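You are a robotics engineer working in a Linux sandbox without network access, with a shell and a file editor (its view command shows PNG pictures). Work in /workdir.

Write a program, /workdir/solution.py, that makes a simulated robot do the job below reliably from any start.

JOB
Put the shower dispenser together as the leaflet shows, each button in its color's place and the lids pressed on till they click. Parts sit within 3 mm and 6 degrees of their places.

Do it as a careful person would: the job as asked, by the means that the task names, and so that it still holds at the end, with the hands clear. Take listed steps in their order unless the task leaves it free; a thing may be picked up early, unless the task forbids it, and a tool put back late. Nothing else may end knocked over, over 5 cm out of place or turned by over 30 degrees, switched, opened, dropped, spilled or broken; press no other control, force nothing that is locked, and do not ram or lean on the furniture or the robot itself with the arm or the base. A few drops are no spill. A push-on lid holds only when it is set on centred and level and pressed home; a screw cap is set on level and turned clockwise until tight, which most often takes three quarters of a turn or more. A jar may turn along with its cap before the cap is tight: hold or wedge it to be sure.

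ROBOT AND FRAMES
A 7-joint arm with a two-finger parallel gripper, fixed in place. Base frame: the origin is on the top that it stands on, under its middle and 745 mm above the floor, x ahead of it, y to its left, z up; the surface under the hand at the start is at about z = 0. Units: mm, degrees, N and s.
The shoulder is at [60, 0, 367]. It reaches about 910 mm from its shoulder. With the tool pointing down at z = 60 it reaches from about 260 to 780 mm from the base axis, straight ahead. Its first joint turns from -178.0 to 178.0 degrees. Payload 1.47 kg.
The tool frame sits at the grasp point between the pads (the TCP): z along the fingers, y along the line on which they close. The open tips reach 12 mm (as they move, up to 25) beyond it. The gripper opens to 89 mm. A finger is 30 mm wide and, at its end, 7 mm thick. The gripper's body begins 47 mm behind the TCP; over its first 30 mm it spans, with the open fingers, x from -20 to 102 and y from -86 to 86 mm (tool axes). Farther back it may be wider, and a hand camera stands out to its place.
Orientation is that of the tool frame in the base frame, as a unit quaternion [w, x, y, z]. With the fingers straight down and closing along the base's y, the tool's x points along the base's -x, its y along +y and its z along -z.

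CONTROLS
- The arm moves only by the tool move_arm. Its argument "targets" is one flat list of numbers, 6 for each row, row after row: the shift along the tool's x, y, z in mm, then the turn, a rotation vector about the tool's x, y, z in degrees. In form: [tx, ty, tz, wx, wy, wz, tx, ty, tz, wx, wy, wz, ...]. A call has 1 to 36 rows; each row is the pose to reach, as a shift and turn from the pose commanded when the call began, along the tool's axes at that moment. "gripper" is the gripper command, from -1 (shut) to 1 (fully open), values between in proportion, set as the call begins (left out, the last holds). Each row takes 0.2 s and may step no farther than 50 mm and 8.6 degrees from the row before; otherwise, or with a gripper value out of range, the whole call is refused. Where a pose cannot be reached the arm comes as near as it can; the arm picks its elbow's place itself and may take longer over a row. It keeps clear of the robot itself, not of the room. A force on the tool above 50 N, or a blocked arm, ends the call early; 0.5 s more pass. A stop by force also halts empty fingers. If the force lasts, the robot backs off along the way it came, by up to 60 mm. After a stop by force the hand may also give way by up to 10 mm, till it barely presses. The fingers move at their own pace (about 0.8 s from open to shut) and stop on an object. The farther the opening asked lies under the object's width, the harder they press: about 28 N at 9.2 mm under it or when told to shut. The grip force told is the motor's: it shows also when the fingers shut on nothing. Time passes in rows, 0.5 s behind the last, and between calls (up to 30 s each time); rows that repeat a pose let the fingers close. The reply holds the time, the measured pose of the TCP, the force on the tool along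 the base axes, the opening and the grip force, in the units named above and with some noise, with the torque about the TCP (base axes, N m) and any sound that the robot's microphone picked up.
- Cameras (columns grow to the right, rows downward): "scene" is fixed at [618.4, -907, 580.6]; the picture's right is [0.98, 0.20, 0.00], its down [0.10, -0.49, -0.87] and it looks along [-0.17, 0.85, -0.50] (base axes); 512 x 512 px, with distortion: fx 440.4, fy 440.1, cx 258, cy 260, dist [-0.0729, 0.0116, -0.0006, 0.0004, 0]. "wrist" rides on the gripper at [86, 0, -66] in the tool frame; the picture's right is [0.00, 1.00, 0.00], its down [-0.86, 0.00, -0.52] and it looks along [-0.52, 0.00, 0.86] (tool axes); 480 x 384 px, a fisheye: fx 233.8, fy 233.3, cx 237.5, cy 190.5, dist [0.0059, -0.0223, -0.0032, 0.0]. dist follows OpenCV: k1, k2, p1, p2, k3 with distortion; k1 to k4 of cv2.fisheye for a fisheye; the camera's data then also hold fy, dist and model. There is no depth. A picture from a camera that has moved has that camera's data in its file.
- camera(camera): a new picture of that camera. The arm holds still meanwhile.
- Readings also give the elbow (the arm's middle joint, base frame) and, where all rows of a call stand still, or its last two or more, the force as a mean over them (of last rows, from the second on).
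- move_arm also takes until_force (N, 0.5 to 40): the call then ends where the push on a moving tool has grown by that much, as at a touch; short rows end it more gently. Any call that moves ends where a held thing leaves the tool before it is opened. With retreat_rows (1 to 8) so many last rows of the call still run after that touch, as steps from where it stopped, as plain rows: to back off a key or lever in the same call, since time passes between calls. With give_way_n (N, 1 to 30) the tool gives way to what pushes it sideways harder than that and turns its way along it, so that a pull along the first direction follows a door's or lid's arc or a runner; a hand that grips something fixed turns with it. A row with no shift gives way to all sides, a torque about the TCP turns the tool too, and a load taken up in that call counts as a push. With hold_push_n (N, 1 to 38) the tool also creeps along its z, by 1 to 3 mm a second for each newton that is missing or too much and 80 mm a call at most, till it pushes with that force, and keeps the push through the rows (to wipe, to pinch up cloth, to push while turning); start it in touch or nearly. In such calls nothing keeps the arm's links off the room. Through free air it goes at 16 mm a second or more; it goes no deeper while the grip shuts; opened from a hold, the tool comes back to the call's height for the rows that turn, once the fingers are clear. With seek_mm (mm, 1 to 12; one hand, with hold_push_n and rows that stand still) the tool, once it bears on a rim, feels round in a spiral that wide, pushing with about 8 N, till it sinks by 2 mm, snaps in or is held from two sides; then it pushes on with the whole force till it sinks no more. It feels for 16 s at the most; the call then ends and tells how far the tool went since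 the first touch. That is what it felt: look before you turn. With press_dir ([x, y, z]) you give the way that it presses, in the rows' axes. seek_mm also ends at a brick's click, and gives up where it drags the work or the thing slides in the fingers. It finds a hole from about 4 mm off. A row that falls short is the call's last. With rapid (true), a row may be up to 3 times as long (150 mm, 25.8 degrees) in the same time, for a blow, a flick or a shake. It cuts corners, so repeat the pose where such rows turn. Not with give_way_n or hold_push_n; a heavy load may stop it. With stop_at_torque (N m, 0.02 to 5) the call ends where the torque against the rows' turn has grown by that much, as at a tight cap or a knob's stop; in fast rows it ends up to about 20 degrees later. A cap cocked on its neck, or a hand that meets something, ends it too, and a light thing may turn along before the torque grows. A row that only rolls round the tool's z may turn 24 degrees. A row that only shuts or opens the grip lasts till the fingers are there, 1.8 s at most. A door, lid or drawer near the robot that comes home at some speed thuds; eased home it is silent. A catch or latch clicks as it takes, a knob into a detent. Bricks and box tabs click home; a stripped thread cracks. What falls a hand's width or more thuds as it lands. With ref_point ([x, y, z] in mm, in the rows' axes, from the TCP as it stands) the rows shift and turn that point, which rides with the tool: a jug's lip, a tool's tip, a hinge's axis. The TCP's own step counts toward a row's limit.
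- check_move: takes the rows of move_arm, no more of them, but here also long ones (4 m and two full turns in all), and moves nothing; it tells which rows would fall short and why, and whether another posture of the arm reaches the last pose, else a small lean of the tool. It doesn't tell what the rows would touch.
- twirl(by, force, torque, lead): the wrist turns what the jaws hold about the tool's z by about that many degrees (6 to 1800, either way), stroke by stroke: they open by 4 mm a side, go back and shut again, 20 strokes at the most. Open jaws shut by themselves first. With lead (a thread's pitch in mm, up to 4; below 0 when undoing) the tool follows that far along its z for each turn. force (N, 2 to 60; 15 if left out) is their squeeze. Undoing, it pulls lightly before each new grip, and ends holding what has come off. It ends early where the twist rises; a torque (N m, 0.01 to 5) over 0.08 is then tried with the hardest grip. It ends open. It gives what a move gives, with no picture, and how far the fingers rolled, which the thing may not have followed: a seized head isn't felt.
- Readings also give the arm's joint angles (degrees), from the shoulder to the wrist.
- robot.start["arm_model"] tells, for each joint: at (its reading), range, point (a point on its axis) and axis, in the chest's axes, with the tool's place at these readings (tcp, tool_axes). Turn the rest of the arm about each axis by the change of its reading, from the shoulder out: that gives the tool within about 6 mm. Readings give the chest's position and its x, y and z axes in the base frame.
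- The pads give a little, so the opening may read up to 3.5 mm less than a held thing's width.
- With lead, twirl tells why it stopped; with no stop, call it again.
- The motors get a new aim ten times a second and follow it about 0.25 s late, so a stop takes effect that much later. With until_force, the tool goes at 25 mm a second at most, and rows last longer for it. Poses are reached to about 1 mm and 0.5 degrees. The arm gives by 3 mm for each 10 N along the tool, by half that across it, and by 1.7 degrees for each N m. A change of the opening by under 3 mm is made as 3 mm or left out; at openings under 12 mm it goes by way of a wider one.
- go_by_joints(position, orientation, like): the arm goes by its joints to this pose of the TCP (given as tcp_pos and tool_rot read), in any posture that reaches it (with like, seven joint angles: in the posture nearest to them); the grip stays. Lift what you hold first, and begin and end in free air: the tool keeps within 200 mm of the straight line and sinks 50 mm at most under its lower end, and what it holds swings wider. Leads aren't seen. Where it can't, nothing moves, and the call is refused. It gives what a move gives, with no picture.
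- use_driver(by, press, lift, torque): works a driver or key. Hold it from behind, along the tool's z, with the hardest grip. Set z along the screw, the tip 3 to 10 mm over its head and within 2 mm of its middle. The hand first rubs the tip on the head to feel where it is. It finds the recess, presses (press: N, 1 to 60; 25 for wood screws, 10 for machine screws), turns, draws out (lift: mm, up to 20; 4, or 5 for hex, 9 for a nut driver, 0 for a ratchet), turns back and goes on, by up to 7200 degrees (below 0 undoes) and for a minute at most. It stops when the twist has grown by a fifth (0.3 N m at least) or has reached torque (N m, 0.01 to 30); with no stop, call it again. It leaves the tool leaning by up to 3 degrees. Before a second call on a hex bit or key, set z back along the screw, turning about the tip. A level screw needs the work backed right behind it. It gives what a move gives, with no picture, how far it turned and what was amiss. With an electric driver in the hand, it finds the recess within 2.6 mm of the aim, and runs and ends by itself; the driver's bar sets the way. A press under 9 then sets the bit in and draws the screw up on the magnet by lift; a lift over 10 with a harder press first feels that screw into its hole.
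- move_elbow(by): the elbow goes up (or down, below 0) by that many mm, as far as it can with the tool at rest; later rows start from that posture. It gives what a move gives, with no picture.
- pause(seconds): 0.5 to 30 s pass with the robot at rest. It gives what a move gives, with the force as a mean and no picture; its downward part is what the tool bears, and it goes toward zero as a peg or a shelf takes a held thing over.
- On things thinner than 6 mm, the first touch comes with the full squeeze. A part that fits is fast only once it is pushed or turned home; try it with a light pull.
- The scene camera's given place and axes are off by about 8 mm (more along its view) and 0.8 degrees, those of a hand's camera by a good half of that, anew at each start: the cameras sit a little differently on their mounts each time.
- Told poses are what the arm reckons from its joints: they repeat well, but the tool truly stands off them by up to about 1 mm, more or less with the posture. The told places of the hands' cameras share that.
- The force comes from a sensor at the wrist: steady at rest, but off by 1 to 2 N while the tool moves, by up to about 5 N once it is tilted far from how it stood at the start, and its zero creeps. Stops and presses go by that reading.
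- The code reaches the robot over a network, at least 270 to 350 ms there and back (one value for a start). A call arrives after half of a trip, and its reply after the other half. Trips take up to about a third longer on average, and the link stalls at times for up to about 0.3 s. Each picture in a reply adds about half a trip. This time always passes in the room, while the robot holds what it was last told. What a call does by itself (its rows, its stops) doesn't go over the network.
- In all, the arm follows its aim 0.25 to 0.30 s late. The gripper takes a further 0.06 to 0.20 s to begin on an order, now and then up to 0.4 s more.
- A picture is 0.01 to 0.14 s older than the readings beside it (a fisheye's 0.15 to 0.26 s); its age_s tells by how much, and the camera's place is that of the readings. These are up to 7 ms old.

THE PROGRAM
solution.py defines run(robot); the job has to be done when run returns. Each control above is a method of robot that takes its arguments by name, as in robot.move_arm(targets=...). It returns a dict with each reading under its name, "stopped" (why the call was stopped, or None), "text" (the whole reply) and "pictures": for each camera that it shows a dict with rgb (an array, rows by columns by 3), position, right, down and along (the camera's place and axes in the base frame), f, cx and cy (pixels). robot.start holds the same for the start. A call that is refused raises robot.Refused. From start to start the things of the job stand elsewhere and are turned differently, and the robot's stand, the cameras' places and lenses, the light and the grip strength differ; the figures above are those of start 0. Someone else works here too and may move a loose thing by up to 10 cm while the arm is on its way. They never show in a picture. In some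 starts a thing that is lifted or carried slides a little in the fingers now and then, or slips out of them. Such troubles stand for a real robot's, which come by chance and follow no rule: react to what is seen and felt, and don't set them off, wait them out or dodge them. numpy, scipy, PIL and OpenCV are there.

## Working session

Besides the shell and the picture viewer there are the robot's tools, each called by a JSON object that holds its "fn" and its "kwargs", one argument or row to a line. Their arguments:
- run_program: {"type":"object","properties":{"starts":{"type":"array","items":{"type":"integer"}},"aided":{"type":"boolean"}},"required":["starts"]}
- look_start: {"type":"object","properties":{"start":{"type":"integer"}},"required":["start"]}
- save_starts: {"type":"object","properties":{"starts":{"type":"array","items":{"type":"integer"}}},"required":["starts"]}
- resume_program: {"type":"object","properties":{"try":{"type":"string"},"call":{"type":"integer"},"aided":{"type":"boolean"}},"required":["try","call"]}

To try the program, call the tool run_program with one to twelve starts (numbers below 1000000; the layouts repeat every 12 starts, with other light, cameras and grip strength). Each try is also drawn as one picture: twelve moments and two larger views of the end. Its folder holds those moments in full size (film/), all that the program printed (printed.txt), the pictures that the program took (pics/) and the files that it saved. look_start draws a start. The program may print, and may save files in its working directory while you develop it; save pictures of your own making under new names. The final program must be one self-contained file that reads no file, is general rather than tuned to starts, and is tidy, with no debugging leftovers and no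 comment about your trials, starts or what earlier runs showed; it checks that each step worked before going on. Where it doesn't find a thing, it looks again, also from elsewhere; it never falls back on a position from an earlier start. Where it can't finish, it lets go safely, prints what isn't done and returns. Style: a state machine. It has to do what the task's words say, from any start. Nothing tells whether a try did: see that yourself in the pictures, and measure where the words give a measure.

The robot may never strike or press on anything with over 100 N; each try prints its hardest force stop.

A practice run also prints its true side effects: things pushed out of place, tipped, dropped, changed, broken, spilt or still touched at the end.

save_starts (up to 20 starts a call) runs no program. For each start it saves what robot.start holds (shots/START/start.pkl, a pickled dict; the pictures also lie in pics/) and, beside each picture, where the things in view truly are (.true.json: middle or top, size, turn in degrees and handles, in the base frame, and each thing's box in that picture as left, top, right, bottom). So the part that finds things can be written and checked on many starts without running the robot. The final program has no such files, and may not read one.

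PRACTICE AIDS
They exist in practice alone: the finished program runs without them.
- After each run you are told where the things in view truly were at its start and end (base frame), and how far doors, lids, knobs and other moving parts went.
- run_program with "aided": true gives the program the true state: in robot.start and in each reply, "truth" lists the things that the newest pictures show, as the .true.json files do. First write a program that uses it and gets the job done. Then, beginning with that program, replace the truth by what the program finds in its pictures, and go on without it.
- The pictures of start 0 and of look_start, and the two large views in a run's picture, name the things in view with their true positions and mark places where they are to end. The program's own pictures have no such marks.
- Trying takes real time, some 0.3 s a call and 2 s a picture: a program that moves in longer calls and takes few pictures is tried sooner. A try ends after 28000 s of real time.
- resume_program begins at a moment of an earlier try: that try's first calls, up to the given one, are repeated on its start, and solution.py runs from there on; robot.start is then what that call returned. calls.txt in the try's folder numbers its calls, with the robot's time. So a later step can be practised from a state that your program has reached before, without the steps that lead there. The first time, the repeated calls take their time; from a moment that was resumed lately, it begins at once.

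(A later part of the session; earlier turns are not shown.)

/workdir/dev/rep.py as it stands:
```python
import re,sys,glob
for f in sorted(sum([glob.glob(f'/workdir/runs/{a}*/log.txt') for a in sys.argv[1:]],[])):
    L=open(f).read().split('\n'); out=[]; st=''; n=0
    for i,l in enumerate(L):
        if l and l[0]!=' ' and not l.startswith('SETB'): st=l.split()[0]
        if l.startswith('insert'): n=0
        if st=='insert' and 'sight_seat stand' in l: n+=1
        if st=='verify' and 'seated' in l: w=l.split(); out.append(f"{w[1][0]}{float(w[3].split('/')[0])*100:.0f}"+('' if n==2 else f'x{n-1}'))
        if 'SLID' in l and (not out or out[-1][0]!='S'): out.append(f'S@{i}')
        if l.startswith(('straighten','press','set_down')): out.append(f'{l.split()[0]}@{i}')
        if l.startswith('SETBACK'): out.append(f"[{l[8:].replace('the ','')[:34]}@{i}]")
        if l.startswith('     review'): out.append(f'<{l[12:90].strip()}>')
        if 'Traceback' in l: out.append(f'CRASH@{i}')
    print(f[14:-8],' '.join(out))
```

```bash
cd /workdir && python3 dev/rep.py 046; grep -v "^   #" runs/046_start69/log.txt | cut -c1-330 | sed -n 1,120p
```

```text
046_start69 [pump is not where it was seen@54] <............ []> <............ []> p69 p77 [no pump was found within reach@246] <xx.......... []> [no pump was found within reach@319] <xx.......... []> [no pump was found within reach@392] <xx.......... []>
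046_start70 p73 p76 p80 <xxx......... []> b83 set_down@320 b90 b93 <xxxxxx...... []> c76 c73 c79 <xxxxxxxxx... []> l76 l74 set_down@809 l82 <xxxxxxxxxxxx []>
046_start71 S@69 p62 p72x2 p70 <xxx......... []> b87 b95 S@414 b83 <xxxxxx...... []> c64 c73 c75 <xxxxxxxxx... []> l86 l90 set_down@813 l87 <xxxxxxxxxxxx []>
046_start72 set_down@64 p68 p62 set_down@207 p73 <xxx......... []> b88 b89 b94 <xxxxxx...... []> c79 c72 c81 <xxxxxxxxx... []> l88 l87 l85 <xxxxxxxxxxxx []>
046_start73 p64 p63 set_down@172 p65 <xxx......... []> [button is not where it was seen@260] b89 b83 b84 <xxxxxx...... []> c77 c78 c80 <xxxxxxxxx... []> l87 l89 l87 <xxxxxxxxxxxx []>
046_start74 p63 p74 p74 <xxx......... []> b72 b89 b92 <xxxxxx...... []> c83 [chamber is not where it was seen@517] <xxxxxxx..... []> c79 c57 <xxxxxxxxx... []> l79 l75 l84 <xxxxxxxxxxxx []>
survey t=2  
     find_leaflet leaflet agree 0.57/421 at [ 92.2 442.7   3.9] rot [-30.    0.4] yaw 2.4
     find_stand stand agree 0.36/1193 at [336.6 215.3  -0. ] rot [ 0. -0.] yaw 94.5
     find_stand stand agree 0.85/1456 at [337.3 213.1   0. ] rot [-0.  0.] yaw -85.4
calibrate t=22  
     calibrate stand agree 0.80/1162 at [337.3 213.5   0. ] rot [0. 0.] yaw -85.5
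find_parts t=61  
     parts [('chamber', 574, 458, -93), ('lid', 797, 389, 55), ('lid', 717, 282, 80), ('chamber', 533, 300, -53), ('chamber', 539, 51, -144), ('lid', 373, 414, 82), ('pump', -80, 288, 171), ('pump', 45, 276, 176), ('pump', 158, 208, 11), ('button', -14, 228, 179), ('button', 196, 369, 79), ('button', 144, 287, -11)] missing 0
   state 30
choose t=61  
examine t=61 pump 
   state 34
choose t=88 pump 
pick t=94 pump 
     locate pump agree 0.82/144 at [155.6 220.4   0.3] rot [-0.1  0. ] yaw 11.5
     locate pump agree 0.02/98 at [155.6 220.5   0.4] rot [-0.2  0. ] yaw 11.5
SETBACK the pump is not where it was seen
recover t=98 pump 
survey t=104 pump 
     unmoved stand agree 0.76/950 at [337.2 213.5   0.2] rot [ 0.2 -0.1] yaw -85.4
inspect t=110 pump 
     refit_stand stand agree 0.73/920 at [337.6 213.1   0. ] rot [0. 0.] yaw -85.5
     parts [('chamber', 574, 458, -93), ('lid', 797, 389, 55), ('lid', 717, 282, 80), ('chamber', 533, 300, -53), ('chamber', 539, 51, -144), ('lid', 373, 414, 82), ('pump', -80, 288, 171), ('button', -14, 228, 179), ('pump', 45, 276, 176), ('button', 195, 369, 79), ('button', 144, 287, -11)] missing 1
     review ............ []
find_parts t=123 pump 
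     parts [('chamber', 574, 458, -93), ('lid', 797, 389, 55), ('lid', 717, 282, 80), ('chamber', 533, 300, -53), ('chamber', 539, 51, -144), ('lid', 373, 414, 82), ('pump', -80, 288, 171), ('button', -14, 228, 179), ('pump', 45, 276, 176), ('button', 195, 369, 79), ('button', 144, 287, -11)] missing 1
survey t=123 pump 
     unmoved stand agree 0.76/950 at [337.2 213.5   0.2] rot [ 0.2 -0.1] yaw -85.4
inspect t=164 pump 
     refit_stand stand agree 0.72/920 at [338.  212.8   0. ] rot [0. 0.] yaw -85.6
     parts [('button', -14, 228, 179), ('chamber', 575, 458, -93), ('chamber', 540, 50, -144), ('chamber', 534, 300, -53), ('lid', 798, 388, 55), ('lid', 374, 414, 82), ('lid', 719, 282, 80), ('pump', 45, 276, 176), ('pump', -79, 287, 170), ('button', 195, 369, 79), ('button', 144, 287, -11)] missing 1
     review ............ []
find_parts t=184 pump 
     parts [('button', -14, 228, 179), ('chamber', 575, 458, -93), ('chamber', 540, 50, -144), ('chamber', 534, 300, -53), ('lid', 798, 388, 55), ('lid', 374, 414, 82), ('lid', 719, 282, 80), ('pump', 45, 276, 176), ('pump', -79, 287, 170), ('button', 195, 369, 79), ('button', 144, 287, -11)] missing 1
     parts [('button', -14, 228, 179), ('chamber', 575, 458, -93), ('chamber', 540, 50, -144), ('chamber', 534, 300, -53), ('lid', 798, 388, 55), ('lid', 373, 414, 82), ('lid', 719, 282, 80), ('pump', 45, 276, 176), ('pump', -79, 287, 170), ('button', 195, 370, 79), ('button', 144, 287, -11)] missing 1
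     parts [('chamber', 575, 458, -93), ('chamber', 540, 50, -144), ('chamber', 534, 300, -53), ('lid', 801, 393, 55), ('lid', 374, 414, 82), ('lid', 719, 282, 80), ('pump', 45, 276, 176), ('pump', -79, 287, 171), ('button', -15, 227, 179), ('button', 196, 369, 79), ('button', 144, 287, -11)] missing 1
     parts [('chamber', 575, 458, -93), ('chamber', 540, 50, -144), ('chamber', 534, 300, -53), ('lid', 801, 393, 55), ('lid', 719, 282, 80), ('lid', 374, 414, 82), ('pump', -79, 288, 170), ('pump', 45, 276, 176), ('button', -15, 227, 179), ('button', 196, 369, 79), ('button', 144, 287, -11)] missing 1
     parts [('chamber', 575, 458, -93), ('chamber', 540, 50, -144), ('chamber', 534, 300, -53), ('lid', 801, 393, 55), ('lid', 719, 282, 80), ('lid', 374, 414, 82), ('pump', -79, 288, 170), ('pump', 45, 276, 176), ('button', -15, 227, 179), ('button', 196, 369, 79), ('button', 144, 287, -11)] missing 1
     parts [('chamber', 575, 458, -93), ('chamber', 540, 50, -144), ('chamber', 534, 300, -53), ('lid', 801, 393, 55), ('lid', 719, 282, 80), ('lid', 374, 414, 82), ('pump', -79, 288, 170), ('pump', 45, 276, 176), ('button', -15, 227, 179), ('button', 196, 369, 79), ('button', 144, 287, -11)] missing 1
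     parts [('chamber', 575, 458, -93), ('chamber', 535, 300, -53), ('chamber', 540, 50, -144), ('lid', 798, 388, 55), ('lid', 719, 282, 80), ('lid', 374, 414, 82), ('pump', -79, 288, 170), ('pump', 45, 276, 176), ('button', -15, 227, 179), ('button', 196, 369, 79), ('button', 144, 287, -11)] missing 1
     parts [('chamber', 575, 458, -93), ('chamber', 535, 300, -53), ('chamber', 540, 50, -144), ('lid', 798, 388, 55), ('lid', 719, 282, 80), ('lid', 374, 414, 82), ('pump', -79, 288, 170), ('pump', 45, 276, 176), ('button', -15, 227, 179), ('button', 196, 369, 79), ('button', 144, 287, -11)] missing 1
   state 101
choose t=363 pump 
examine t=363 pump 
   state 106
choose t=387 pump 
pick t=390 pump left pump
     locate pump agree 0.88/163 at [ 43.6 262.9   0.3] rot [ 0. -0.] yaw 176.4
     locate pump agree 0.78/162 at [ 43.7 262.8   0.3] rot [ 0. -0.] yaw 176.4
carry t=403 pump left pump
     trial pump agree 0.72/108 at [ 46.3 295.4 120.9] rot [-0.5  0.1] yaw 176.1
     held  [ 5.1 -0.1 34.8] [15.6  0.2  0.1]
insert t=407 pump left pump
     trial pump agree 0.75/110 at [344.  291.8 139.7] rot [ 0.8 -0. ] yaw -85.6
     held  [ 5.  -0.1 35.1] [14.9  0.2 -0. ]
     sight_seat stand agree 0.67/252 at [338.  213.2   0.4] rot [0. 0.] yaw -85.6
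     trial pump agree 0.74/110 at [343.9 291.5  68.2] rot [-0.   0.2] yaw -85.6
     held  [ 5.1 -0.1 35. ] [15.   0.2 -0.1]
     sight_seat stand agree 0.58/193 at [337.7 213.8   0.7] rot [0. 0.] yaw -85.7
verify t=430 pump left pump
     seated pump agree 0.69/157 at [345.1 292.   50.2] rot [ 0.5 -0. ] yaw -85.6
   state 136
choose t=430 pump left pump
examine t=430 pump left pump
   state 140
choose t=440 pump left pump
pick t=443 pump middle pump
     locate pump agree 0.90/163 at [-81.3 274.4   0.4] rot [ 0.1 -0. ] yaw 170.9
     locate pump agree 0.76/162 at [-81.3 274.2   0.4] rot [ 0. -0.] yaw 170.9
carry t=456 pump middle pump
     trial pump agree 0.70/108 at [-75.5 305.4 120.6] rot [0.  0.1] yaw 171.0
     held  [ 4.7 -0.  34.8] [15.1  0.2 -0. ]
insert t=461 pump middle pump
     trial pump agree 0.77/108 at [349.9 213.9 140.1] rot [0.2 0.1] yaw -85.9
     held  [ 4.7 -0.1 34.9] [15.2  0.  -0.1]
     sight_seat stand agree 0.65/219 at [338.3 212.9   0.3] rot [0. 0.] yaw -85.5
     trial pump agree 0.76/108 at [349.6 214.   68. ] rot [-0.3  0.3] yaw -85.4
     held  [ 4.9 -0.  34.8] [15.2  0.  -0.1]
     sight_seat stand agree 0.51/163 at [337.8 213.2   0.3] rot [0. 0.] yaw -85.7
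verify t=483 pump middle pump
     seated pump agree 0.77/155 at [351.2 213.9  50.1] rot [ 0.4 -0.1] yaw -85.4
   state 169
choose t=483 pump middle pump
SETBACK no pump was found within reach
recover t=483 pump middle pump
survey t=486 pump middle pump
     unmoved stand agree 0.79/1201 at [337.9 213.6   0.2] rot [ 0.1 -0. ] yaw -85.5
inspect t=532 pump middle pump
     refit_stand stand agree 0.76/827 at [337.9 213.    0. ] rot [0. 0.] yaw -85.5
     parts [('chamber', 574, 459, -93), ('chamber', 534, 300, -53), ('lid', 798, 389, 55), ('lid', 718, 283, 81), ('chamber', 540, 51, -144), ('lid', 374, 415, 82), ('button', 144, 288, -11), ('button', 196, 370, 78)] missing 2
     seated pump agree 0.73/383 at [344.4 291.6  50.4] rot [-0.  -0.2] yaw -85.9
     seated pump agree 0.74/410 at [350.5 213.9  50.4] rot [-0.1 -0.1] yaw -85.4
     seated pump agree 0.25/398 at [357.3 135.   49. ] rot [-0.2  0.3] yaw -85.2
     review xx.......... []
find_parts t=551 pump middle pump
     parts [('chamber', 574, 459, -93), ('chamber', 534, 300, -53), ('lid', 798, 389, 55), ('lid', 718, 283, 81), ('chamber', 540, 51, -144), ('lid', 374, 415, 82), ('button', 144, 288, -11), ('button', 196, 370, 78)] missing 2
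     parts [('chamber', 574, 458, -93), ('lid', 797, 389, 55), ('chamber', 534, 300, -52), ('lid', 718, 283, 81), ('chamber', 540, 50, -144), ('lid', 374, 415, 82), ('button', 144, 288, -11), ('button', 196, 370, 79)] missing 2
     parts [('chamber', 574, 458, -93), ('lid', 797, 389, 55), ('chamber', 534, 300, -52), ('lid', 718, 283, 81), ('chamber', 540, 50, -144), ('lid', 374, 415, 82), ('button', 144, 288, -11), ('button', 196, 370, 79)] missing 2
     parts [('chamber', 574, 458, -93), ('lid', 797, 389, 55), ('chamber', 534, 300, -52), ('lid', 718, 283, 81), ('chamber', 540, 50, -144), ('lid', 374, 415, 82), ('button', 144, 288, 169), ('button', 196, 370, 78)] missing 2
     parts [('chamber', 574, 458, -93), ('lid', 797, 389, 55), ('chamber', 534, 300, -52), ('lid', 718, 283, 81), ('chamber', 540, 50, -144), ('lid', 374, 415, 82), ('button', 144, 288, 169), ('button', 196, 370, 78)] missing 2
     parts [('chamber', 574, 458, -93), ('chamber', 534, 300, -52), ('chamber', 540, 50, -144), ('lid', 798, 389, 55), ('lid', 718, 283, 80), ('lid', 374, 415, 82), ('button', 144, 288, 169), ('button', 196, 370, 78)] missing 2
     parts [('chamber', 574, 458, -93), ('chamber', 534, 300, -52), ('chamber', 540, 50, -144), ('lid', 798, 389, 55), ('lid', 718, 283, 80), ('lid', 374, 415, 82), ('button', 144, 288, 169), ('button', 196, 370, 78)] missing 2
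     parts [('chamber', 574, 458, -93), ('chamber', 534, 300, -52), ('chamber', 540, 50, -144), ('lid', 798, 389, 55), ('lid', 718, 283, 80), ('lid', 374, 415, 82), ('button', 144, 288, 169), ('button', 196, 370, 78)] missing 2
   state 220
choose t=710 pump middle pump
SETBACK no pump was found within reach
recover t=710 pump middle pump
survey t=726 pump middle pump
     unmoved stand agree 0.84/1213 at [338.  213.5  -0.1] rot [ 0. -0.] yaw -85.4
inspect t=756 pump middle pump
     refit_stand stand agree 0.75/827 at [337.9 213.    0. ] rot [0. 0.] yaw -85.5
     parts [('chamber', 575, 459, -94), ('lid', 719, 283, 81), ('lid', 798, 388, 54), ('chamber', 534, 300, -53), ('chamber', 540, 50, -143), ('lid', 374, 415, 83), ('button', 144, 288, -10), ('button', 196, 370, 78)] missing 2
     seated pump agree 0.75/383 at [344.2 291.7  50.1] rot [-0.4 -0.1] yaw -85.7
     seated pump agree 0.70/409 at [350.3 213.8  50.1] rot [-0.5 -0.3] yaw -85.4
     seated pump agree 0.27/393 at [356.9 135.1  49.3] rot [-0.1  0.3] yaw -85.2
     review xx.......... []
find_parts t=778 pump middle pump
     parts [('chamber', 575, 459, -94), ('lid', 719, 283, 81), ('lid', 798, 388, 54), ('chamber', 534, 300, -53), ('chamber', 540, 50, -143), ('lid', 374, 415, 83), ('button', 144, 288, -10), ('button', 196, 370, 78)] missing 2
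     parts [('chamber', 575, 459, -94), ('lid', 798, 388, 54), ('lid', 719, 283, 81), ('chamber', 534, 300, -53), ('chamber', 540, 50, -144), ('lid', 374, 415, 83), ('button', 144, 288, -10), ('button', 196, 370, 79)] missing 2
     parts [('chamber', 575, 459, -94), ('lid', 798, 388, 54), ('lid', 719, 283, 81), ('chamber', 534, 300, -53), ('chamber', 540, 50, -144), ('lid', 374, 414, 82), ('button', 196, 370, 79), ('button', 144, 288, -11)] missing 2
```

View /workdir/runs/046_start69/film.png

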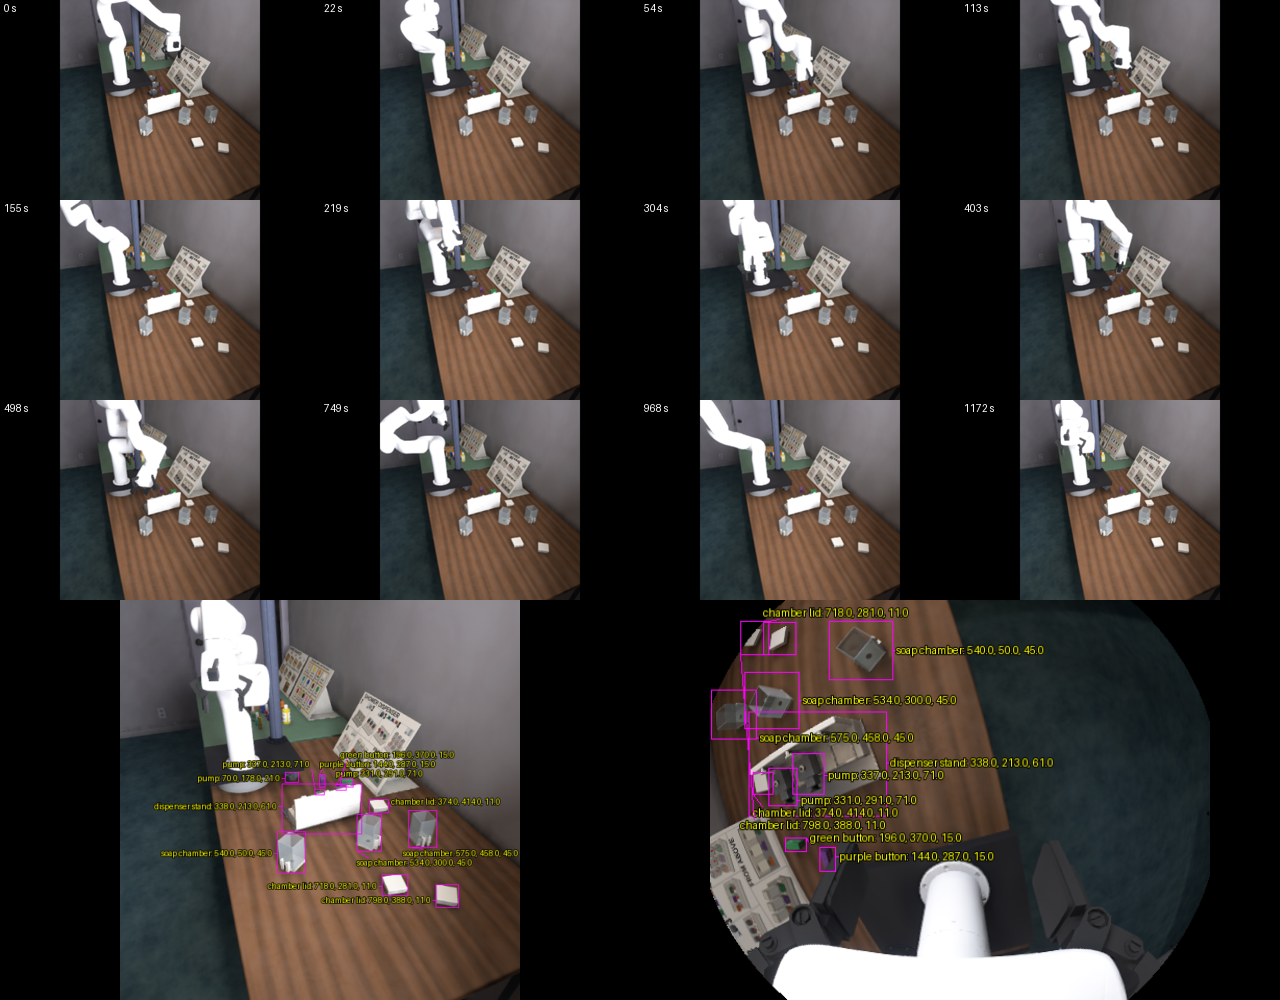

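```bash
cd /workdir && cat src/f_table.py src/i_grasp.py
```

```text
# ---------------------------------------------------------------- the table top

BASE = Pose()
SURVEY_HEIGHT = 470.0


class TableMap:
    """Where the wooden top lies and where things stand on it, gathered from several pictures.

    A cell is `covered` if all pictures of it show something else than wood, and `suspect` if all but one do."""

    CELL, HALF = 5.0, 1100.0

    def __init__(self):
        axis = np.arange(-self.HALF, self.HALF + 1, self.CELL)
        self.shape = (len(axis), len(axis))
        self.points = grid(axis, axis, [2.0])
        self.wood = np.zeros(len(self.points), bool)
        self.open = np.zeros(len(self.points), bool)
        self.frame, self.half = BASE, np.zeros(2)
        self.forget()

    def forget(self):
        """Drops what is known of the things on the top."""
        self.covered, self.suspect = np.ones((2, len(self.points)), np.float32)
        self.looks = np.zeros(len(self.points))

    def add(self, view, solids):
        slant = norm(self.points[:, :2] - view.eye[:2]) / view.eye[2]
        cells = np.flatnonzero(slant < (2.2 if view.fisheye else 5.0))
        cells = cells[view.sees(self.points[cells], solids)]
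        past = cells[view.sample(view.unlike_wall, self.points[cells]) > 0.5]
        self.wood[cells] |= view.sample(view.foreign, self.points[cells]) < 0.3
        self.wood[past], self.open[past] = False, True
        if view.fisheye:
            cells = cells[slant[cells] < 1.2]
            foreign = view.sample(cv2.dilate(view.foreign, np.ones((3, 3))), self.points[cells])
            self.covered[cells], self.suspect[cells], _ = np.sort([self.covered[cells], self.suspect[cells], foreign], 0)
            self.looks[cells] += 1
        self._outline()

    def _outline(self):
        wood = cv2.morphologyEx(self.wood.reshape(self.shape).astype(np.uint8), cv2.MORPH_OPEN, np.ones((7, 7)))
        _, labels = cv2.connectedComponents(cv2.dilate(wood, np.ones((9, 9))))
        labels = labels.ravel() * wood.ravel()
        near = labels[(norm(self.points) < 700) & (labels > 0)]
        if not len(near):
            return
        top = self.points[labels == np.bincount(near).argmax(), :2]
        _, _, angle = cv2.minAreaRect(top.astype(np.float32))
        local = top @ rot(2, angle)[:2, :2]
        low, high = np.percentile(local, [0.3, 99.7], axis=0)
        self.frame = Pose.flat(0, 0, angle) @ Pose((*(low + high) / 2, 0))
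        self.half = (high - low) / 2

    def match(self, inside, outside, free):
        """The pose at which the box `inside` lies best on covered, `free` cells and the box `outside` on wood."""
        known = (self.looks > 0) & (self.inset(self.points) > 0)
        covered = np.where(known, np.where(free, 2 * self.covered - 1, -1), 0).astype(np.float32).reshape(self.shape)
        wood = np.where(known, 1 - self.covered, 0).astype(np.float32).reshape(self.shape)
        axis = np.arange(-280, 281, self.CELL)
        offsets, best = grid(axis, axis, [1.0]), (-np.inf, None)
        for yaw in range(0, 360, 3):
            core, rim = (box_distance(offsets @ rot(2, yaw), np.array([[*box, 0, 2.0]])) < 0 for box in (inside, outside))
            kernels = [(k / k.sum()).astype(np.float32).reshape(len(axis), -1) for k in (core, rim & ~core)]
            score = (cv2.filter2D(covered, -1, kernels[0]) + 0.5 * cv2.filter2D(wood, -1, kernels[1])).ravel()
            if score.max() > best[0]:
                best = score.max(), Pose.flat(*self.points[score.argmax(), :2], yaw)
        return best[1]

    def thickness(self, cells):
        """How deep each cell lies inside a set of cells."""
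        depth = cv2.distanceTransform(cells.reshape(self.shape).astype(np.uint8), cv2.DIST_L2, 5)
        return cv2.blur(depth, (3, 3)).ravel() * cells

    def inset(self, points):
        """How far points lie inside the table's edges."""
        return (self.half - np.abs(self.frame.to_local(points)[..., :2])).min(-1)

    def surround(self):
        """Low boxes all round the top, which hide whatever shows past its edges."""
        (x, y), far = self.half, 3000.0
        return self.frame, np.array([[x, far, -far, far, -9, 3], [-far, -x, -far, far, -9, 3],
                                     [-far, far, y, far, -9, 3], [-far, far, -far, -y, -9, 3]])

    def walls(self):
        """Boxes beyond the edges: a wall right there, unless the floor or another table was seen past the edge."""
        plate, seen = self.frame.to_local(box_corners(MOUNT[0])), self.frame.to_local(self.points[self.open])
        walls = []
        for axis, sign in itertools.product((0, 1), (-1, 1)):
            beyond = sign * seen[:, axis] - self.half[axis]
            past = (beyond > 100) & (beyond < 200) & (np.abs(seen[:, 1 - axis]) < self.half[1 - axis])
            clear = past.sum() * self.CELL ** 2 > 15000
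            if (sign * plate[:, axis]).max() > self.half[axis] - 30:
                limits = [(450 if clear else 280, 2000)]
            else:
                limits = [(50, 290), (170, 2000)] if clear else [(15, 2000)]
            for gap, height in limits:
                box = np.array([-3000.0, 3000, -3000, 3000, -100, height])
                box[2 * axis:2 * axis + 2] = sorted([sign * (self.half[axis] + gap), sign * 3000])
                walls.append(box)
        return np.array(walls)

    def survey_poses(self, focus, radius, solids):
        """Overhead tool poses with the area in mm^2 that each would show of the top not yet seen twice, best first."""
        wanted = (self.looks < 2) & (self.inset(self.points) > 20) & (norm(self.points - focus) < radius)
        points = self.points[wanted & (norm(self.points - SHOULDER * X) < 920)][::23]
        choices = []
        for bearing, reach in itertools.product(range(0, 360, 15), (260, 330, 450, 600, 720)):
            R = tool_axes(bearing + 180, -31.0 if reach > 400 else -18.0)
            eye = SHOULDER * X + rot(2, bearing) @ X * reach + SURVEY_HEIGHT * Z
            tool = Pose(eye - R @ WRIST_CAMERA.p, R)
            sight = (tool @ WRIST_CAMERA).to_local(points)
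            slope = sight[:, :2] / np.maximum(sight[:, 2:], 1)
            slant = norm(points[:, :2] - eye[:2]) / eye[2]
            seen = (slant < 1.0) & (slope[:, 1] > -0.95) & (slope[:, 1] < 0.45)
            for pose, boxes in solids:
                seen[seen] = ~sight_blocked(pose.to_local(points[seen]), pose.to_local(eye), boxes, 3.0)
            if self.inset(eye) > 0:
                choices.append(((1.2 - 0.4 * slant[seen]).sum() * 23 * self.CELL ** 2, tool))
        return sorted(choices, key=lambda choice: -choice[0])


# ---------------------------------------------------------------- grasps

# Heights that clear the loose parts wherever they may have been moved to: all of them, and the lids.
CARRY_HEIGHT, LOW_CARRY_HEIGHT = 112.0, 45.0
# Leans of the fingers in degrees, each with how far the tips reach past the middle of the gripped faces.
LEANS = [(lean, 8) for lean in range(-60, 61, 15)] + [(-30, -3), (30, -3), (-45, -3), (45, -3), (-60, 2), (60, 2)]


class Grasp:
    """A way to hold a shape: the tool's pose in the shape's frame and the width between the pads."""

    def __init__(self, shape, tool, width):
        self.shape, self.tool, self.width = shape, tool, width
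        self.load = shape, tool.inv()

    @property
    def seats(self):
        """Whether the part can go into its seat in this grasp."""
        return self.tool.R[2, 2] < -0.8 and (abs(self.tool.R[0, 1]) > 0.9 or self.shape in (CHAMBER, LID))


def grasps(shape, pose):
    """Grasps on a shape as it lies, from above and leaning about the line on which the fingers close."""
    floor = pose.to_world(shape.corners)[:, 2].min()
    for axis, box in shape.grips:
        if abs(pose.R[2, axis]) > 0.2:
            continue
        corners = pose.to_world(box_corners(box))
        width, top = box[2 * axis + 1] - box[2 * axis], corners[:, 2].max()
        for sign, (lean, beyond) in itertools.product((1, -1), LEANS):
            closing = sign * pose.R[:, axis]
            down = unit(closing * closing[2] - Z)
            R = np.stack([np.cross(closing, down), closing, down], 1) @ rot(1, lean)
            tips = corners.mean(0)
            tips[2] = max(top - shape.depth, floor + 4 + 15.7 * abs(R[2, 0]))
            tips += R[:, 2] * [beyond, beyond, 0]
            tool = Pose(tips - R[:, 2] * finger_reach(width), R)
            yield Grasp(shape, pose.inv() @ tool, width)


class Access:
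    """A straight way in to a tool pose, from a hover pose that the arm can travel to.

    `exit` is the step out for each mm of height, and the height of the hover pose."""

    def __init__(self, tool, hover, opening, goals, cost):
        self.tool, self.hover, self.opening, self.goals, self.cost = tool, hover, opening, goals, cost
        self.exit = (hover.p - tool.p) / (hover.p - tool.p)[2], hover.p[2]


def lowest_point(tool, opening, load):
    boxes = [(tool, box) for box in [*finger_boxes(opening), *FITTINGS]]
    if load:
        boxes += [(tool @ load[1], box) for box in load[0].bulk]
    return min(frame.to_world(box_corners(box))[:, 2].min() for frame, box in boxes)


def access(pose, grasp, obstacles, travel, seat=None):
    """The best way to bring the hand to a grasp on a part at some pose and away again, or None.

    The hover pose is clear of the `travel` obstacles. Into a seat, the way is straight down."""
    tool = pose @ grasp.tool
    rise = (seat.hover if seat else CARRY_HEIGHT + 8) - lowest_point(tool, grasp.width, grasp.load)
    for gap in (16.0, 10.0, 6.0):
        opening = min(grasp.width + gap, Arm.WIDE)
        room = min(obstacles.tool_clearance([tool], width) for width in (opening, grasp.width))
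        if room > 0:
            break
    else:
        return None
    inner = obstacles.reach(tool)
    if not inner:
        return None
    best = None
    for way in [Z, tool.R[:, 2] / tool.R[2, 2]] if tool.R[2, 2] > -0.99 and not seat else [Z]:
        line = [tool.shifted(way * height) for height in np.linspace(0, rise, 12)]
        if obstacles.tool_clearance(line, opening) < 0:
            continue
        if not seat and obstacles.tool_clearance(line[1:], grasp.width, grasp.load) < -2:
            continue
        if travel.tool_clearance(line[-1:], opening, grasp.load) < 2:
            continue
        goals = [(outer[0][0], (cost + outer[0][1]) / 2) for q, cost in inner for outer in [travel.reach(line[-1], q)] if outer]
        if goals:
            goals.sort(key=lambda goal: goal[1])
            cost = goals[0][1] + (16 - gap) / 5 + max(6 - room, 0) / 3 + (np.arccos(np.clip(-tool.R[2, 2], -1, 1)) / 0.45) ** 2
            if best is None or cost < best.cost:
                best = Access(tool, line[-1], opening, goals, cost)
    return best


def quarter_turns(R):
    """How many quarter turns a part is from standing upright."""
    return 1 - round(R[2, 2])


class Planner:
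    """Chooses grasps, and resting places for changing a grasp, in a scene."""

    REGRASP_COST = 7.0

    def __init__(self, scene, part, margin):
        self.scene, self.part, self.shape = scene, part, part.shape
        self.near = scene.obstacles(part, margin=margin)
        self.travel = scene.obstacles(part, CARRY_HEIGHT, margin)
        chambers = sum(seat.shape is CHAMBER and not seat.filled for seat in scene.seats) - (part.shape is CHAMBER)
        self.carrying = self.travel if chambers else scene.obstacles(part, LOW_CARRY_HEIGHT, margin)
        self.places = {}

    def access(self, pose, grasp, seat=None):
        """A way in, dearer for each time that one like it has led nowhere."""
        way = access(pose, grasp, self.near, self.travel, seat)
        if way:
            way.cost += 8.0 * sum(max(way.tool.gap(tool)) < 12 for tool in self.scene.failed)
        return way

    def picks(self, pose):
        """The grasps within reach on the part at some pose, with their ways in, the easiest first."""
        seat = self.part.seat if pose is self.part.pose else None
        found = [(grasp, self.access(pose, grasp, seat)) for grasp in grasps(self.shape, pose)]
        return sorted([pair for pair in found if pair[1]], key=lambda pair: pair[1].cost)

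    def seating(self, grasp, seat):
        """The best way into a seat with a grasp, as the seated pose and its access, or None."""
        found = []
        for quarter in range(self.shape.symmetry if grasp.seats else 0):
            pose = self.scene.stand @ seat.local @ Pose.flat(0, 0, 90 * quarter)
            way = self.access(pose, grasp, seat)
            if way:
                way.cost += 1.0 + way.tool.R[:, 0] @ self.scene.stand.R[:, 1]
                found.append((pose, way))
        return min(found, key=lambda pair: pair[1].cost, default=None)

    def direct(self, pose, seats, picks=None):
        """Ways to take the part from a pose straight to a seat: cost, grasp, way in and seat."""
        found = []
        for grasp, way in self.picks(pose) if picks is None else picks:
            options = [(self.seating(grasp, seat), seat) for seat in seats]
            found += [(way.cost + option[1].cost, grasp, way, seat) for option, seat in options if option]
            if len(found) >= 4 * len(seats):
                break
        return sorted(found, key=lambda plan: plan[0])

    def clearings(self):
        """A few well separated spots with room around them, in easy reach."""
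        table = self.scene.table
        spots = grid(np.arange(-400, 700, 20), np.arange(-640, 641, 20), [25.0])
        reach, bearing = norm(spots[:, :2] - SHOULDER[:2]), np.arctan2(spots[:, 1], spots[:, 0] - SHOULDER[0])
        spots = spots[(reach > 270) & (reach < 590) & (np.abs(bearing) < 1.85) & (table.inset(spots) > 110)]
        room = np.min([box_distance(pose.to_local(spots), boxes) - (50 if boxes[:, 5].max() > 100 else 0)
                       for pose, boxes in self.scene.fixtures() + self.scene.others(self.part)], 0)
        merit = np.where(room > 50, np.minimum(room, 130) - 0.04 * norm(spots - self.scene.stand.p), -np.inf)
        found = []
        while len(found) < 3 and merit.max(initial=-np.inf) > -np.inf:
            found.append(spots[merit.argmax()] * [1, 1, 0])
            merit[norm(spots - found[-1]) < 120] = -np.inf
        return found

    def onward(self, pose, seats):
        """What it costs to get the part from a pose into a seat, by turns towards upright if it lies."""
        turns = quarter_turns(pose.R)
        if not turns:
            return min((plan[0] for plan in self.direct(pose, seats)), default=np.inf)
        return min((way.cost + staged[0] for grasp in grasps(self.shape, pose)
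                    if (staged := self.staging(grasp, seats, turns)) and (way := self.access(pose, grasp))), default=np.inf)

    def resting_place(self, grasp, rest, seats):
        """The best place to bring the part to one of its rests from a grasp: cost, pose and access; or None."""
        for spot in self.clearings:
            poses = [self.shape.resting(rest, spot, yaw) for yaw in range(0, 360, 45)]
            ways = sorted([(pose, way) for pose in poses if (way := self.access(pose, grasp))], key=lambda pair: pair[1].cost)
            places = ((way.cost + self.REGRASP_COST + (self.onward(pose, seats) if seats else 0), pose, way) for pose, way in ways)
            found = list(itertools.islice((place for place in places if place[0] < np.inf), 4 if rest else 1))
            if found:
                return min(found, key=lambda place: place[0])
        return None

    def staging(self, grasp, seats, turns=3):
        """The most upright resting place from a grasp, under so many quarter turns, that leads on to the seats."""
        for rest, R in sorted(enumerate(self.shape.rests), key=lambda pair: quarter_turns(pair[1])):
            _, closing, fingers = (R @ grasp.tool.R)[2]
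            if quarter_turns(R) < turns and abs(closing) < 0.1 and fingers < -0.45:
                key = rest, len(seats), *np.round(grasp.tool.p / 2), *np.round(grasp.tool.R * 10).ravel()
                if key not in self.places:
                    self.places[key] = self.resting_place(grasp, rest, seats)
                if self.places[key]:
                    return self.places[key]
        return None

    def plans(self, seats):
        """Ways to begin with the part, the best first: cost, grasp, way in, and a seat or None for a regrasp."""
        picks = self.picks(self.part.pose)
        found = self.direct(self.part.pose, seats, picks)
        for some, turns in ((picks, quarter_turns(self.part.pose.R)), (picks[:3], 3)):
            if not found or found[0][3] and found[0][0] > self.REGRASP_COST + 3:
                found += [(way.cost + staged[0], grasp, way, None) for grasp, way in some
                          if (staged := self.staging(grasp, seats, turns))]
        return sorted(found, key=lambda plan: plan[0])
```

```bash
cd /workdir && cat src/d_plan.py src/e_arm.py
```

```text
# ---------------------------------------------------------------- kinematics and clearance

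SHOULDER = np.array([60.0, 0.0, 367.0])
UPPER_ARM = np.array([52.5, 0.0, 293.0])
FOREARM = np.array([77.5, 0.0, -342.5])
WRIST_TO_TCP = np.array([76.0, 0.0, -246.8])
JOINT_LOW = np.array([-175.0, -116, -175, -3, -175, -95, -175])
JOINT_HIGH = np.array([175.0, 118, 175, 181, 175, 178, 175])
CHANCE = np.random.default_rng()
FLIP = np.diag([1.0, -1.0, -1.0])
LINK_BOXES = [np.array([[-35, 90, -55, 55, 130, 335]], float), np.array([[-45, 120, -55, 55, -385, 50]], float),
              np.array([[-45, 118, -50, 50, -100, 60]], float)]


def tool_axes(heading, lean=0.0):
    """Fingers down, the camera looking towards `heading`; `lean` tips the fingers that way too."""
    return rot(2, heading) @ rot(1, -lean) @ np.diag([-1.0, 1.0, -1.0])


def link_frames(q):
    """Origins and axes of the upper arm, forearm, wrist and tool for rows of joint angles."""
    upper = rot(2, q[:, 0]) @ rot(1, q[:, 1]) @ rot(2, q[:, 2])
    fore = upper @ rot(1, q[:, 3] - 180)
    hand = fore @ rot(2, -q[:, 4]) @ rot(1, q[:, 5])
    elbow = SHOULDER + upper @ UPPER_ARM
    wrist = elbow + fore @ FOREARM
    return [(np.tile(SHOULDER, (len(q), 1)), upper), (elbow, fore), (wrist, hand),
            (wrist + hand @ WRIST_TO_TCP, hand @ rot(2, -q[:, 6]) @ FLIP)]


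def tool_at(q):
    origins, axes = link_frames(np.array([q]))[-1]
    return Pose(origins[0], axes[0])


def postures(tool):
    """Joint angles that reach a tool pose, found for a sweep of the last joint, and how awkward they are."""
    q7 = np.arange(-168.0, 169.0, 3.0)
    hand = tool.R @ FLIP @ rot(2, q7)
    span = tool.p - hand @ WRIST_TO_TCP - SHOULDER
    a, b = norm(UPPER_ARM), norm(FOREARM)
    cosine = (a * a + b * b - norm(span) ** 2) / (2 * a * b)
    q7, hand, span, cosine = (v[np.abs(cosine) < 1] for v in (q7, hand, span, cosine))
    bend = np.degrees(np.arccos(cosine) - np.arcsin(UPPER_ARM[0] / a) - np.arcsin(FOREARM[0] / b))
    fore = rot(1, -bend)
    line = unit(UPPER_ARM + fore @ FOREARM)
    side = np.cross(Y, line)
    span, pitch_axis = unit(span), hand[:, :, 1]
    along = (pitch_axis * span).sum(1)
    across = pitch_axis - along[:, None] * span
    k = -(fore[:, :, 2] * line).sum(1) * along / ((fore[:, :, 2] * side).sum(1) * norm(across) + 1e-9)
    up = unit(Z - span * span[:, 2:])
    found, swivels = [], []
    for sign in (1, -1):
        out = k[:, None] * unit(across) + sign * np.sqrt(np.maximum(1 - k * k, 0))[:, None] * np.cross(span, unit(across))
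        upper = np.stack([out, np.cross(span, out), span], -1) @ np.stack([side, np.cross(line, side), line], -2)
        wrist = np.swapaxes(upper @ fore, 1, 2) @ hand
        q1, q2, q3, q5, q6 = np.degrees([
            np.arctan2(upper[:, 1, 2], upper[:, 0, 2]), np.arccos(np.clip(upper[:, 2, 2], -1, 1)),
            np.arctan2(upper[:, 2, 1], -upper[:, 2, 0]), np.arctan2(wrist[:, 0, 1], wrist[:, 1, 1]),
            np.arctan2(-wrist[:, 2, 0], wrist[:, 2, 2])])
        swivel = np.degrees(np.arccos(np.clip(-(out * up).sum(1), -1, 1)))
        for shoulder in ([q1, q2, q3], [wrap(q1 + 180), -q2, wrap(q3 + 180)]):
            found.append(np.stack([*shoulder, 180 - bend, q5, q6, q7], 1)[np.abs(k) <= 1])
            swivels.append(swivel[np.abs(k) <= 1])
    q, swivel = np.concatenate(found), np.concatenate(swivels)
    room = np.minimum(q - JOINT_LOW, JOINT_HIGH - q)
    cost = ((swivel / 35) ** 2 + (np.maximum(22 - room, 0) ** 2).sum(1) / 150 + (q[:, 2] / 110) ** 2
            + (q[:, 4] / 110) ** 2 + (np.maximum(45 - q[:, 3], 0) / 15) ** 2 + np.clip(6 - np.abs(q[:, 5]) / 6, 0, 3)
            + (q[:, 5] < 0))
    usable = (room > 4).all(1) & (swivel < 75) & (q[:, 3] > 27)
    order = np.argsort(cost[usable])
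    return q[usable][order], cost[usable][order]


def placed_boxes(origins, axes, boxes):
    """Centres, axes and half sizes of boxes that ride on each of several frames."""
    centres = origins[:, None] + np.einsum("nij,kj->nki", axes, (boxes[:, 0:6:2] + boxes[:, 1:6:2]) / 2)
    halves = np.tile((boxes[:, 1:6:2] - boxes[:, 0:6:2]) / 2, (len(origins), 1))
    return centres.reshape(-1, 3), np.repeat(axes, len(boxes), 0), halves


class Obstacles:
    """Boxes to keep off, from (pose, boxes, margin) triples."""

    FAR = 60.0

    def __init__(self, solids):
        self.solids = list(solids)
        parts = [placed_boxes(pose.p[None], pose.R[None], boxes) for pose, boxes, _ in self.solids]
        self.centres, self.axes, self.halves = (np.concatenate(column) for column in zip(*parts))
        self.margins = np.concatenate([np.full(len(boxes), margin) for _, boxes, margin in self.solids])

    def clearance(self, origins, axes, boxes):
        """For each frame, the least gap (by separating axes) between its boxes and the obstacles."""
        centres, frames, halves = placed_boxes(origins, axes, boxes)
        offset = np.einsum("abi,bij->abj", centres[:, None] - self.centres, self.axes)
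        rough = norm(np.maximum(np.abs(offset) - self.halves, 0)) - norm(halves)[:, None] - self.margins
        a, b = np.nonzero(rough < self.FAR)
        t, mine, theirs = offset[a, b], halves[a], self.halves[b]
        R = np.swapaxes(self.axes[b], 1, 2) @ frames[a]
        own = np.swapaxes(R, 1, 2)
        crosses = np.cross(np.eye(3)[None, :, None], own[:, None]).reshape(-1, 9, 3)
        tests = unit(np.concatenate([np.broadcast_to(np.eye(3), own.shape), own, crosses], 1))
        gaps = np.abs(tests @ t[..., None]) - np.abs(tests) @ theirs[..., None] - np.abs(tests @ R) @ mine[..., None]
        gaps = np.where(norm(tests) > 0.5, gaps[..., 0], -np.inf).max(1) - self.margins[b]
        least = np.full(len(origins), self.FAR)
        np.minimum.at(least, a // len(boxes), gaps)
        return least

    def hand_clearance(self, origins, axes, opening, load=None):
        """The same for the hand at some tool frames; `load` is a held shape and its pose in the tool."""
        least = self.clearance(origins, axes, np.concatenate([finger_boxes(opening), PALM, FITTINGS]))
        if load:
            shape, held = load
            least = np.minimum(least, self.clearance(origins + axes @ held.p, axes @ held.R, shape.bulk))
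        return least

    def tool_clearance(self, tools, opening, load=None):
        return self.hand_clearance(np.array([t.p for t in tools]), np.array([t.R for t in tools]), opening, load).min()

    def link_clearance(self, q):
        frames = link_frames(q)
        return np.min([self.clearance(*frame, boxes) for frame, boxes in zip(frames, LINK_BOXES)], 0)

    def reach(self, tool, near=None):
        """Postures for a tool pose whose links stay clear, one of each family, the easiest first, with costs."""
        q, cost = postures(tool)
        if near is not None and len(q):
            apart = posture_gap(q, near)
            q, cost = q[apart < 50], (cost + (apart / 25) ** 2)[apart < 50]
        if not len(q):
            return []
        clear = self.link_clearance(q)
        cost = np.where(clear > 0, cost + (np.maximum(30 - clear, 0) / 15) ** 2, np.inf)
        found = []
        while cost.min() < np.inf and len(found) < 6:
            best = cost.argmin()
            found.append((q[best], cost[best]))
            cost[np.abs(q - q[best]).max(1) < 100] = np.inf
        return found

    def joint_path(self, start, goal, opening, load, allowed):
        """A free path through `allowed` postures, from two trees grown towards each other, or None.

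        With a load it keeps low, so that a part that slips does not fall far."""
        ends = np.array([start, goal])
        hand_margin = min(15.0, self.hand_clearance(*link_frames(ends)[-1], opening, load).min() - 4)
        link_margin = min(8.0, self.link_clearance(ends).min() - 4)

        def advance(a, b, obstacles=self):
            """The postures on the line from a to b as far as it is free, and whether that is all the way."""
            q = np.linspace(a, b, int(joint_travel(a, b) / 25) + 2)[1:]
            for first in range(0, len(q), 12):
                some = q[first:first + 12]
                clear = ((obstacles.hand_clearance(*link_frames(some)[-1], opening, load) > hand_margin)
                         & (obstacles.link_clearance(some) > link_margin) & allowed(some))
                if not clear.all():
                    return q[:first + clear.argmin()], False
            return q, True

        if not allowed(ends).all():
            return None
        path = [start, goal]
        if not advance(start, goal)[1]:
            found = itertools.takewhile(bool, (grown(ends, advance) for _ in range(3 if load else 1)))
            path = min((shortened(way, lambda a, b: advance(a, b)[1]) for way in found),
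                       key=lambda way: joint_travel(np.array(way[:-1]), way[1:]).sum(), default=None)
        if path and load:
            wide = Obstacles((pose, boxes, margin + 20 * (boxes is not GROUND)) for pose, boxes, margin in self.solids)
            path = sunk(path, lambda a, b: advance(a, b, wide)[1])
        return path


class Tree:
    """Postures that are joined to a root by free lines."""

    def __init__(self, root, advance):
        self.nodes, self.parents, self.advance = root[None], [None], advance

    def grow(self, aim):
        """Grows from the nearest node towards a posture; returns whether it got there."""
        parent = joint_travel(self.nodes, aim).argmin()
        line, arrived = self.advance(self.nodes[parent], aim)
        for node in line[::-8][::-1] if arrived else line[-2::-8][::-1]:
            self.nodes = np.vstack([self.nodes, node])
            self.parents.append(parent)
            parent = len(self.nodes) - 1
        return arrived

    def branch(self):
        """The postures from the newest node to the root."""
        chain = [len(self.nodes) - 1]
        while chain[-1]:
            chain.append(self.parents[chain[-1]])
        return list(self.nodes[chain])


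def easy_postures(ends, count=900):
    """Random postures: all round the shoulder with the fingers down, and about the line between two postures."""
    q = CHANCE.uniform([-172, -45, 0, 70, 0, 0, ends[:, 6].min()], [172, 40, 0, 172, 0, 0, ends[:, 6].max()], (count, 7))
    q[:, 2] = CHANCE.normal(0, 35, count)
    down = link_frames(q)[1][1][:, 2]
    q[:, 4], q[:, 5] = np.degrees([np.arctan2(-down[:, 1], down[:, 0]), np.arccos(down[:, 2])])
    between = ends[0] + np.clip(CHANCE.uniform(-0.3, 1.3, (count, 1)), 0, 1) * (ends[1] - ends[0])
    between += CHANCE.normal(0, [1, 1, 1, 1, 0.7, 1, 0.7], (count, 7)) * np.linspace(10, 35, count)[:, None]
    q = np.stack([between, q], 1).reshape(-1, 7)
    return q[((q > JOINT_LOW) & (q < JOINT_HIGH)).all(1)]


def grown(ends, advance):
    """A path on which two trees from two postures meet, or None."""
    trees = [Tree(end, advance) for end in ends]
    for aim in easy_postures(ends):
        small, large = sorted(trees, key=lambda tree: len(tree.nodes))
        count = len(small.nodes)
        small.grow(aim)
        if len(small.nodes) > count and large.grow(small.nodes[-1]):
            return trees[0].branch()[::-1] + trees[1].branch()[1:]
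    return None


def shortened(path, free):
    """A path pulled tighter: its corners are drawn towards the line between their neighbours, or left out."""
    for _ in range(4):
        for k in range(len(path) - 2, 0, -1):
            before, corner, after = path[k - 1:k + 2]
            if free(before, after):
                del path[k]
                continue
            share = joint_travel(before, corner) / (joint_travel(before, corner) + joint_travel(corner, after))
            pull = before + share * (after - before) - corner
            for mask in (0.5, np.arange(7) >= 4, np.arange(7) == 6, 0.6 * (np.arange(7) % 2), 0.6 * (np.arange(7) % 2 == 0)):
                if free(before, path[k] + mask * pull) and free(path[k] + mask * pull, after):
                    path[k], pull = path[k] + mask * pull, (1 - mask) * pull
    return path


def lowered(q, drop):
    """A posture near by that holds the tool lower, or the same posture if there is none."""
    goal, low = tool_at(q).shifted(-drop * Z), q
    for _ in range(4):
        tool = tool_at(low)
        J = np.array([tool.twist_to(tool_at(low + step)) for step in np.eye(7)]).T
        low = low + np.linalg.pinv(J, 1e-3) @ tool.twist_to(goal)
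    within = (low > JOINT_LOW + 4).all() and (low < JOINT_HIGH - 4).all() and low[3] > 27
    return low if within and np.abs(low - q).max() < 25 and max(tool_at(low).gap(goal)) < 5 else q


def sunk(path, free):
    """A path that is drawn down wherever there is room under it."""
    nodes = [path[0]]
    for start, end in zip(path, path[1:]):
        tcp = link_frames(np.linspace(start, end, 9))[-1][0]
        nodes += list(np.linspace(start, end, int(norm(np.diff(tcp, axis=0)).sum() / 110) + 2)[1:])
    for drop in (50, 50, 50, 25, 25, 12):
        for k in range(1, len(nodes) - 1):
            low = lowered(nodes[k], drop)
            if free(nodes[k - 1], low) and free(low, nodes[k + 1]):
                nodes[k] = low
    for k in range(len(nodes) - 2, 0, -1):
        before, node, after = nodes[k - 1:k + 2]
        straight = joint_travel(before, node) + joint_travel(node, after) < joint_travel(before, after) + 0.01
        if straight or tool_at((before + after) / 2).p[2] < tool_at(node).p[2] + 20 and free(before, after):
            del nodes[k]
    return nodes


def posture_gap(q, other):
    """The largest joint difference; joints 1 and 3 count as one while they line up."""
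    step = q - other
    apart = np.abs(step)
    apart[:, 0] = np.abs(step[:, 0] + step[:, 2] * np.cos(np.radians(other[1])))
    apart[:, 2] *= max(abs(np.sin(np.radians(other[1]))), 0.3)
    return apart.max(1)


def joint_travel(start, end):
    """A rough bound in mm on how far the hand moves between two postures."""
    return norm((end - start) * [9, 9, 7, 8, 4, 5, 2])


# ---------------------------------------------------------------- the arm


EVERYWHERE = np.zeros(3), np.inf


def around(point):
    return point * [1, 1, 0], 220.0


class Setback(Exception):
    """A step did not work out; `focus` is the centre and radius of what needs a new look, if anything."""

    def __init__(self, reason, focus=None):
        super().__init__(reason)
        self.focus = focus


class Arm:
    """Moves the robot in the base frame and keeps its latest readings.

    `load` is the held shape with its pose in the tool frame, or None. `clicked` is set when a snap is heard."""

    WIDE = 88.9

    def __init__(self, robot):
        self.robot = robot
        self.mount = np.zeros(7)
        self.load = None
        self.grip_width = 0.0
        self.clicked = False
        self.take_readings(robot.start)

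    def take_readings(self, reply):
        w, x, y, z = reply["tool_rot"]
        self.pose = Pose(reply["tcp_pos"], Rotation.from_quat([x, y, z, w]).as_matrix())
        self.joints = np.array(reply["joint angles"], float)
        self.opening = float(reply["width"])
        self.force = np.array(reply["ft_force"], float)
        self.clicked |= bool(re.search("heard:.*(snap|click)", reply["text"]))
        if self.load and self.opening < self.grip_width - 5:
            name, self.load = self.load[0].name, None
            raise Setback(f"the {name} slipped out of the fingers", around(self.pose.p))
        return reply["stopped"]

    def rows(self, target, step):
        twist = self.pose.twist_to(target)
        count = int(np.clip(np.ceil(norm(twist[:3]) / step), 1, 30))
        count = int(max(count, np.ceil(norm(twist[:3]) / 48), np.ceil(norm(twist[3:]) / 8)))
        return [twist * (k + 1) / count for k in range(count)]

    def move(self, target, step=25.0, settle=1, opening=None, **options):
        """A straight move; returns why it was stopped, or None."""
        rows = self.rows(target, step)
        if opening is not None:
            options["gripper"] = float(np.clip(2 * opening / self.WIDE - 1, -1, 1))
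        return self.take_readings(self.robot.move_arm(targets=np.ravel(rows + rows[-1:] * settle).tolist(), **options))

    def can_run(self, rows):
        return "would fall short: row" not in self.robot.check_move(targets=np.ravel(rows).tolist())["text"]

    def reach(self, target, **options):
        """A straight move that has to arrive."""
        stopped = self.move(target, **options)
        distance, angle = self.pose.gap(target)
        if distance > 5 or angle > 3:
            raise Setback(f"the arm fell {distance:.0f} mm short ({stopped})", around(self.pose.p))

    def shift(self, shift):
        """A short step without any turn, after which the force is read at rest."""
        return self.take_readings(self.robot.move_arm(targets=[*(shift @ self.pose.R).tolist(), 0, 0, 0] * 3))

    def set_opening(self, opening):
        self.move(self.pose, settle=4, opening=opening)

    def follow(self, path):
        """Goes along a joint path in legs short enough to stay near their straight lines.

        Returns the posture at which that failed, or None."""
        for start, end in zip(path, path[1:]):
            for q in np.linspace(start, end, self.legs(start, end) + 1)[1:]:
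                before, tool = self.pose, tool_at(q)
                x, y, z, w = Rotation.from_matrix(tool.R).as_quat().tolist()
                try:
                    reply = self.robot.go_by_joints(position=tool.p.tolist(), orientation=[w, x, y, z], like=q.tolist())
                    if self.take_readings(reply) and self.pose.gap(tool)[0] > 5:
                        self.give_up_way(before, reply["stopped"])
                except self.robot.Refused:
                    if not self.trace(q):
                        return q
                if posture_gap(self.joints[None], q)[0] > (40 if np.allclose(q, path[-1]) else 15):
                    return q
        return None

    def give_up_way(self, before, reason):
        """Backs off a little towards where the hand came from."""
        back = before.p - self.pose.p
        self.move(self.pose.shifted(unit(back) * min(norm(back), 40)), step=10)
        raise Setback(f"the arm was stopped on its way ({reason})", around(self.pose.p))

    def trace(self, q):
        """Takes the tool along the curve that it would follow if the joints went straight to a posture near by."""
        if np.abs(q - self.joints)[:6].max() > 100:
            return False
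        count = int(max(joint_travel(self.joints, q) / 20, np.abs(q - self.joints).sum() / 6)) + 1
        tools = [tool_at(between) for between in np.linspace(self.joints, q, count + 1)[1:]]
        for first in range(0, count, 20):
            before, rows = self.pose, [self.pose.twist_to(tool) for tool in tools[first:first + 20]]
            if not self.can_run(rows):
                return False
            if stopped := self.take_readings(self.robot.move_arm(targets=np.ravel(rows).tolist())):
                self.give_up_way(before, stopped)
        return True

    @staticmethod
    def legs(start, end):
        for count in range(1, 8):
            tcp = link_frames(np.linspace(start, end, 2 * count + 1))[-1][0]
            bulge = tcp[1::2] - (tcp[:-1:2] + tcp[2::2]) / 2
            if norm(bulge).max() < 90 and bulge[:, 2].min() > -25:
                break
        return count

    def look(self):
        view = View(self.robot.camera(camera="wrist")["pictures"]["wrist"], self.opening, self.mount)
        self.pose = view.tool
        return view
```

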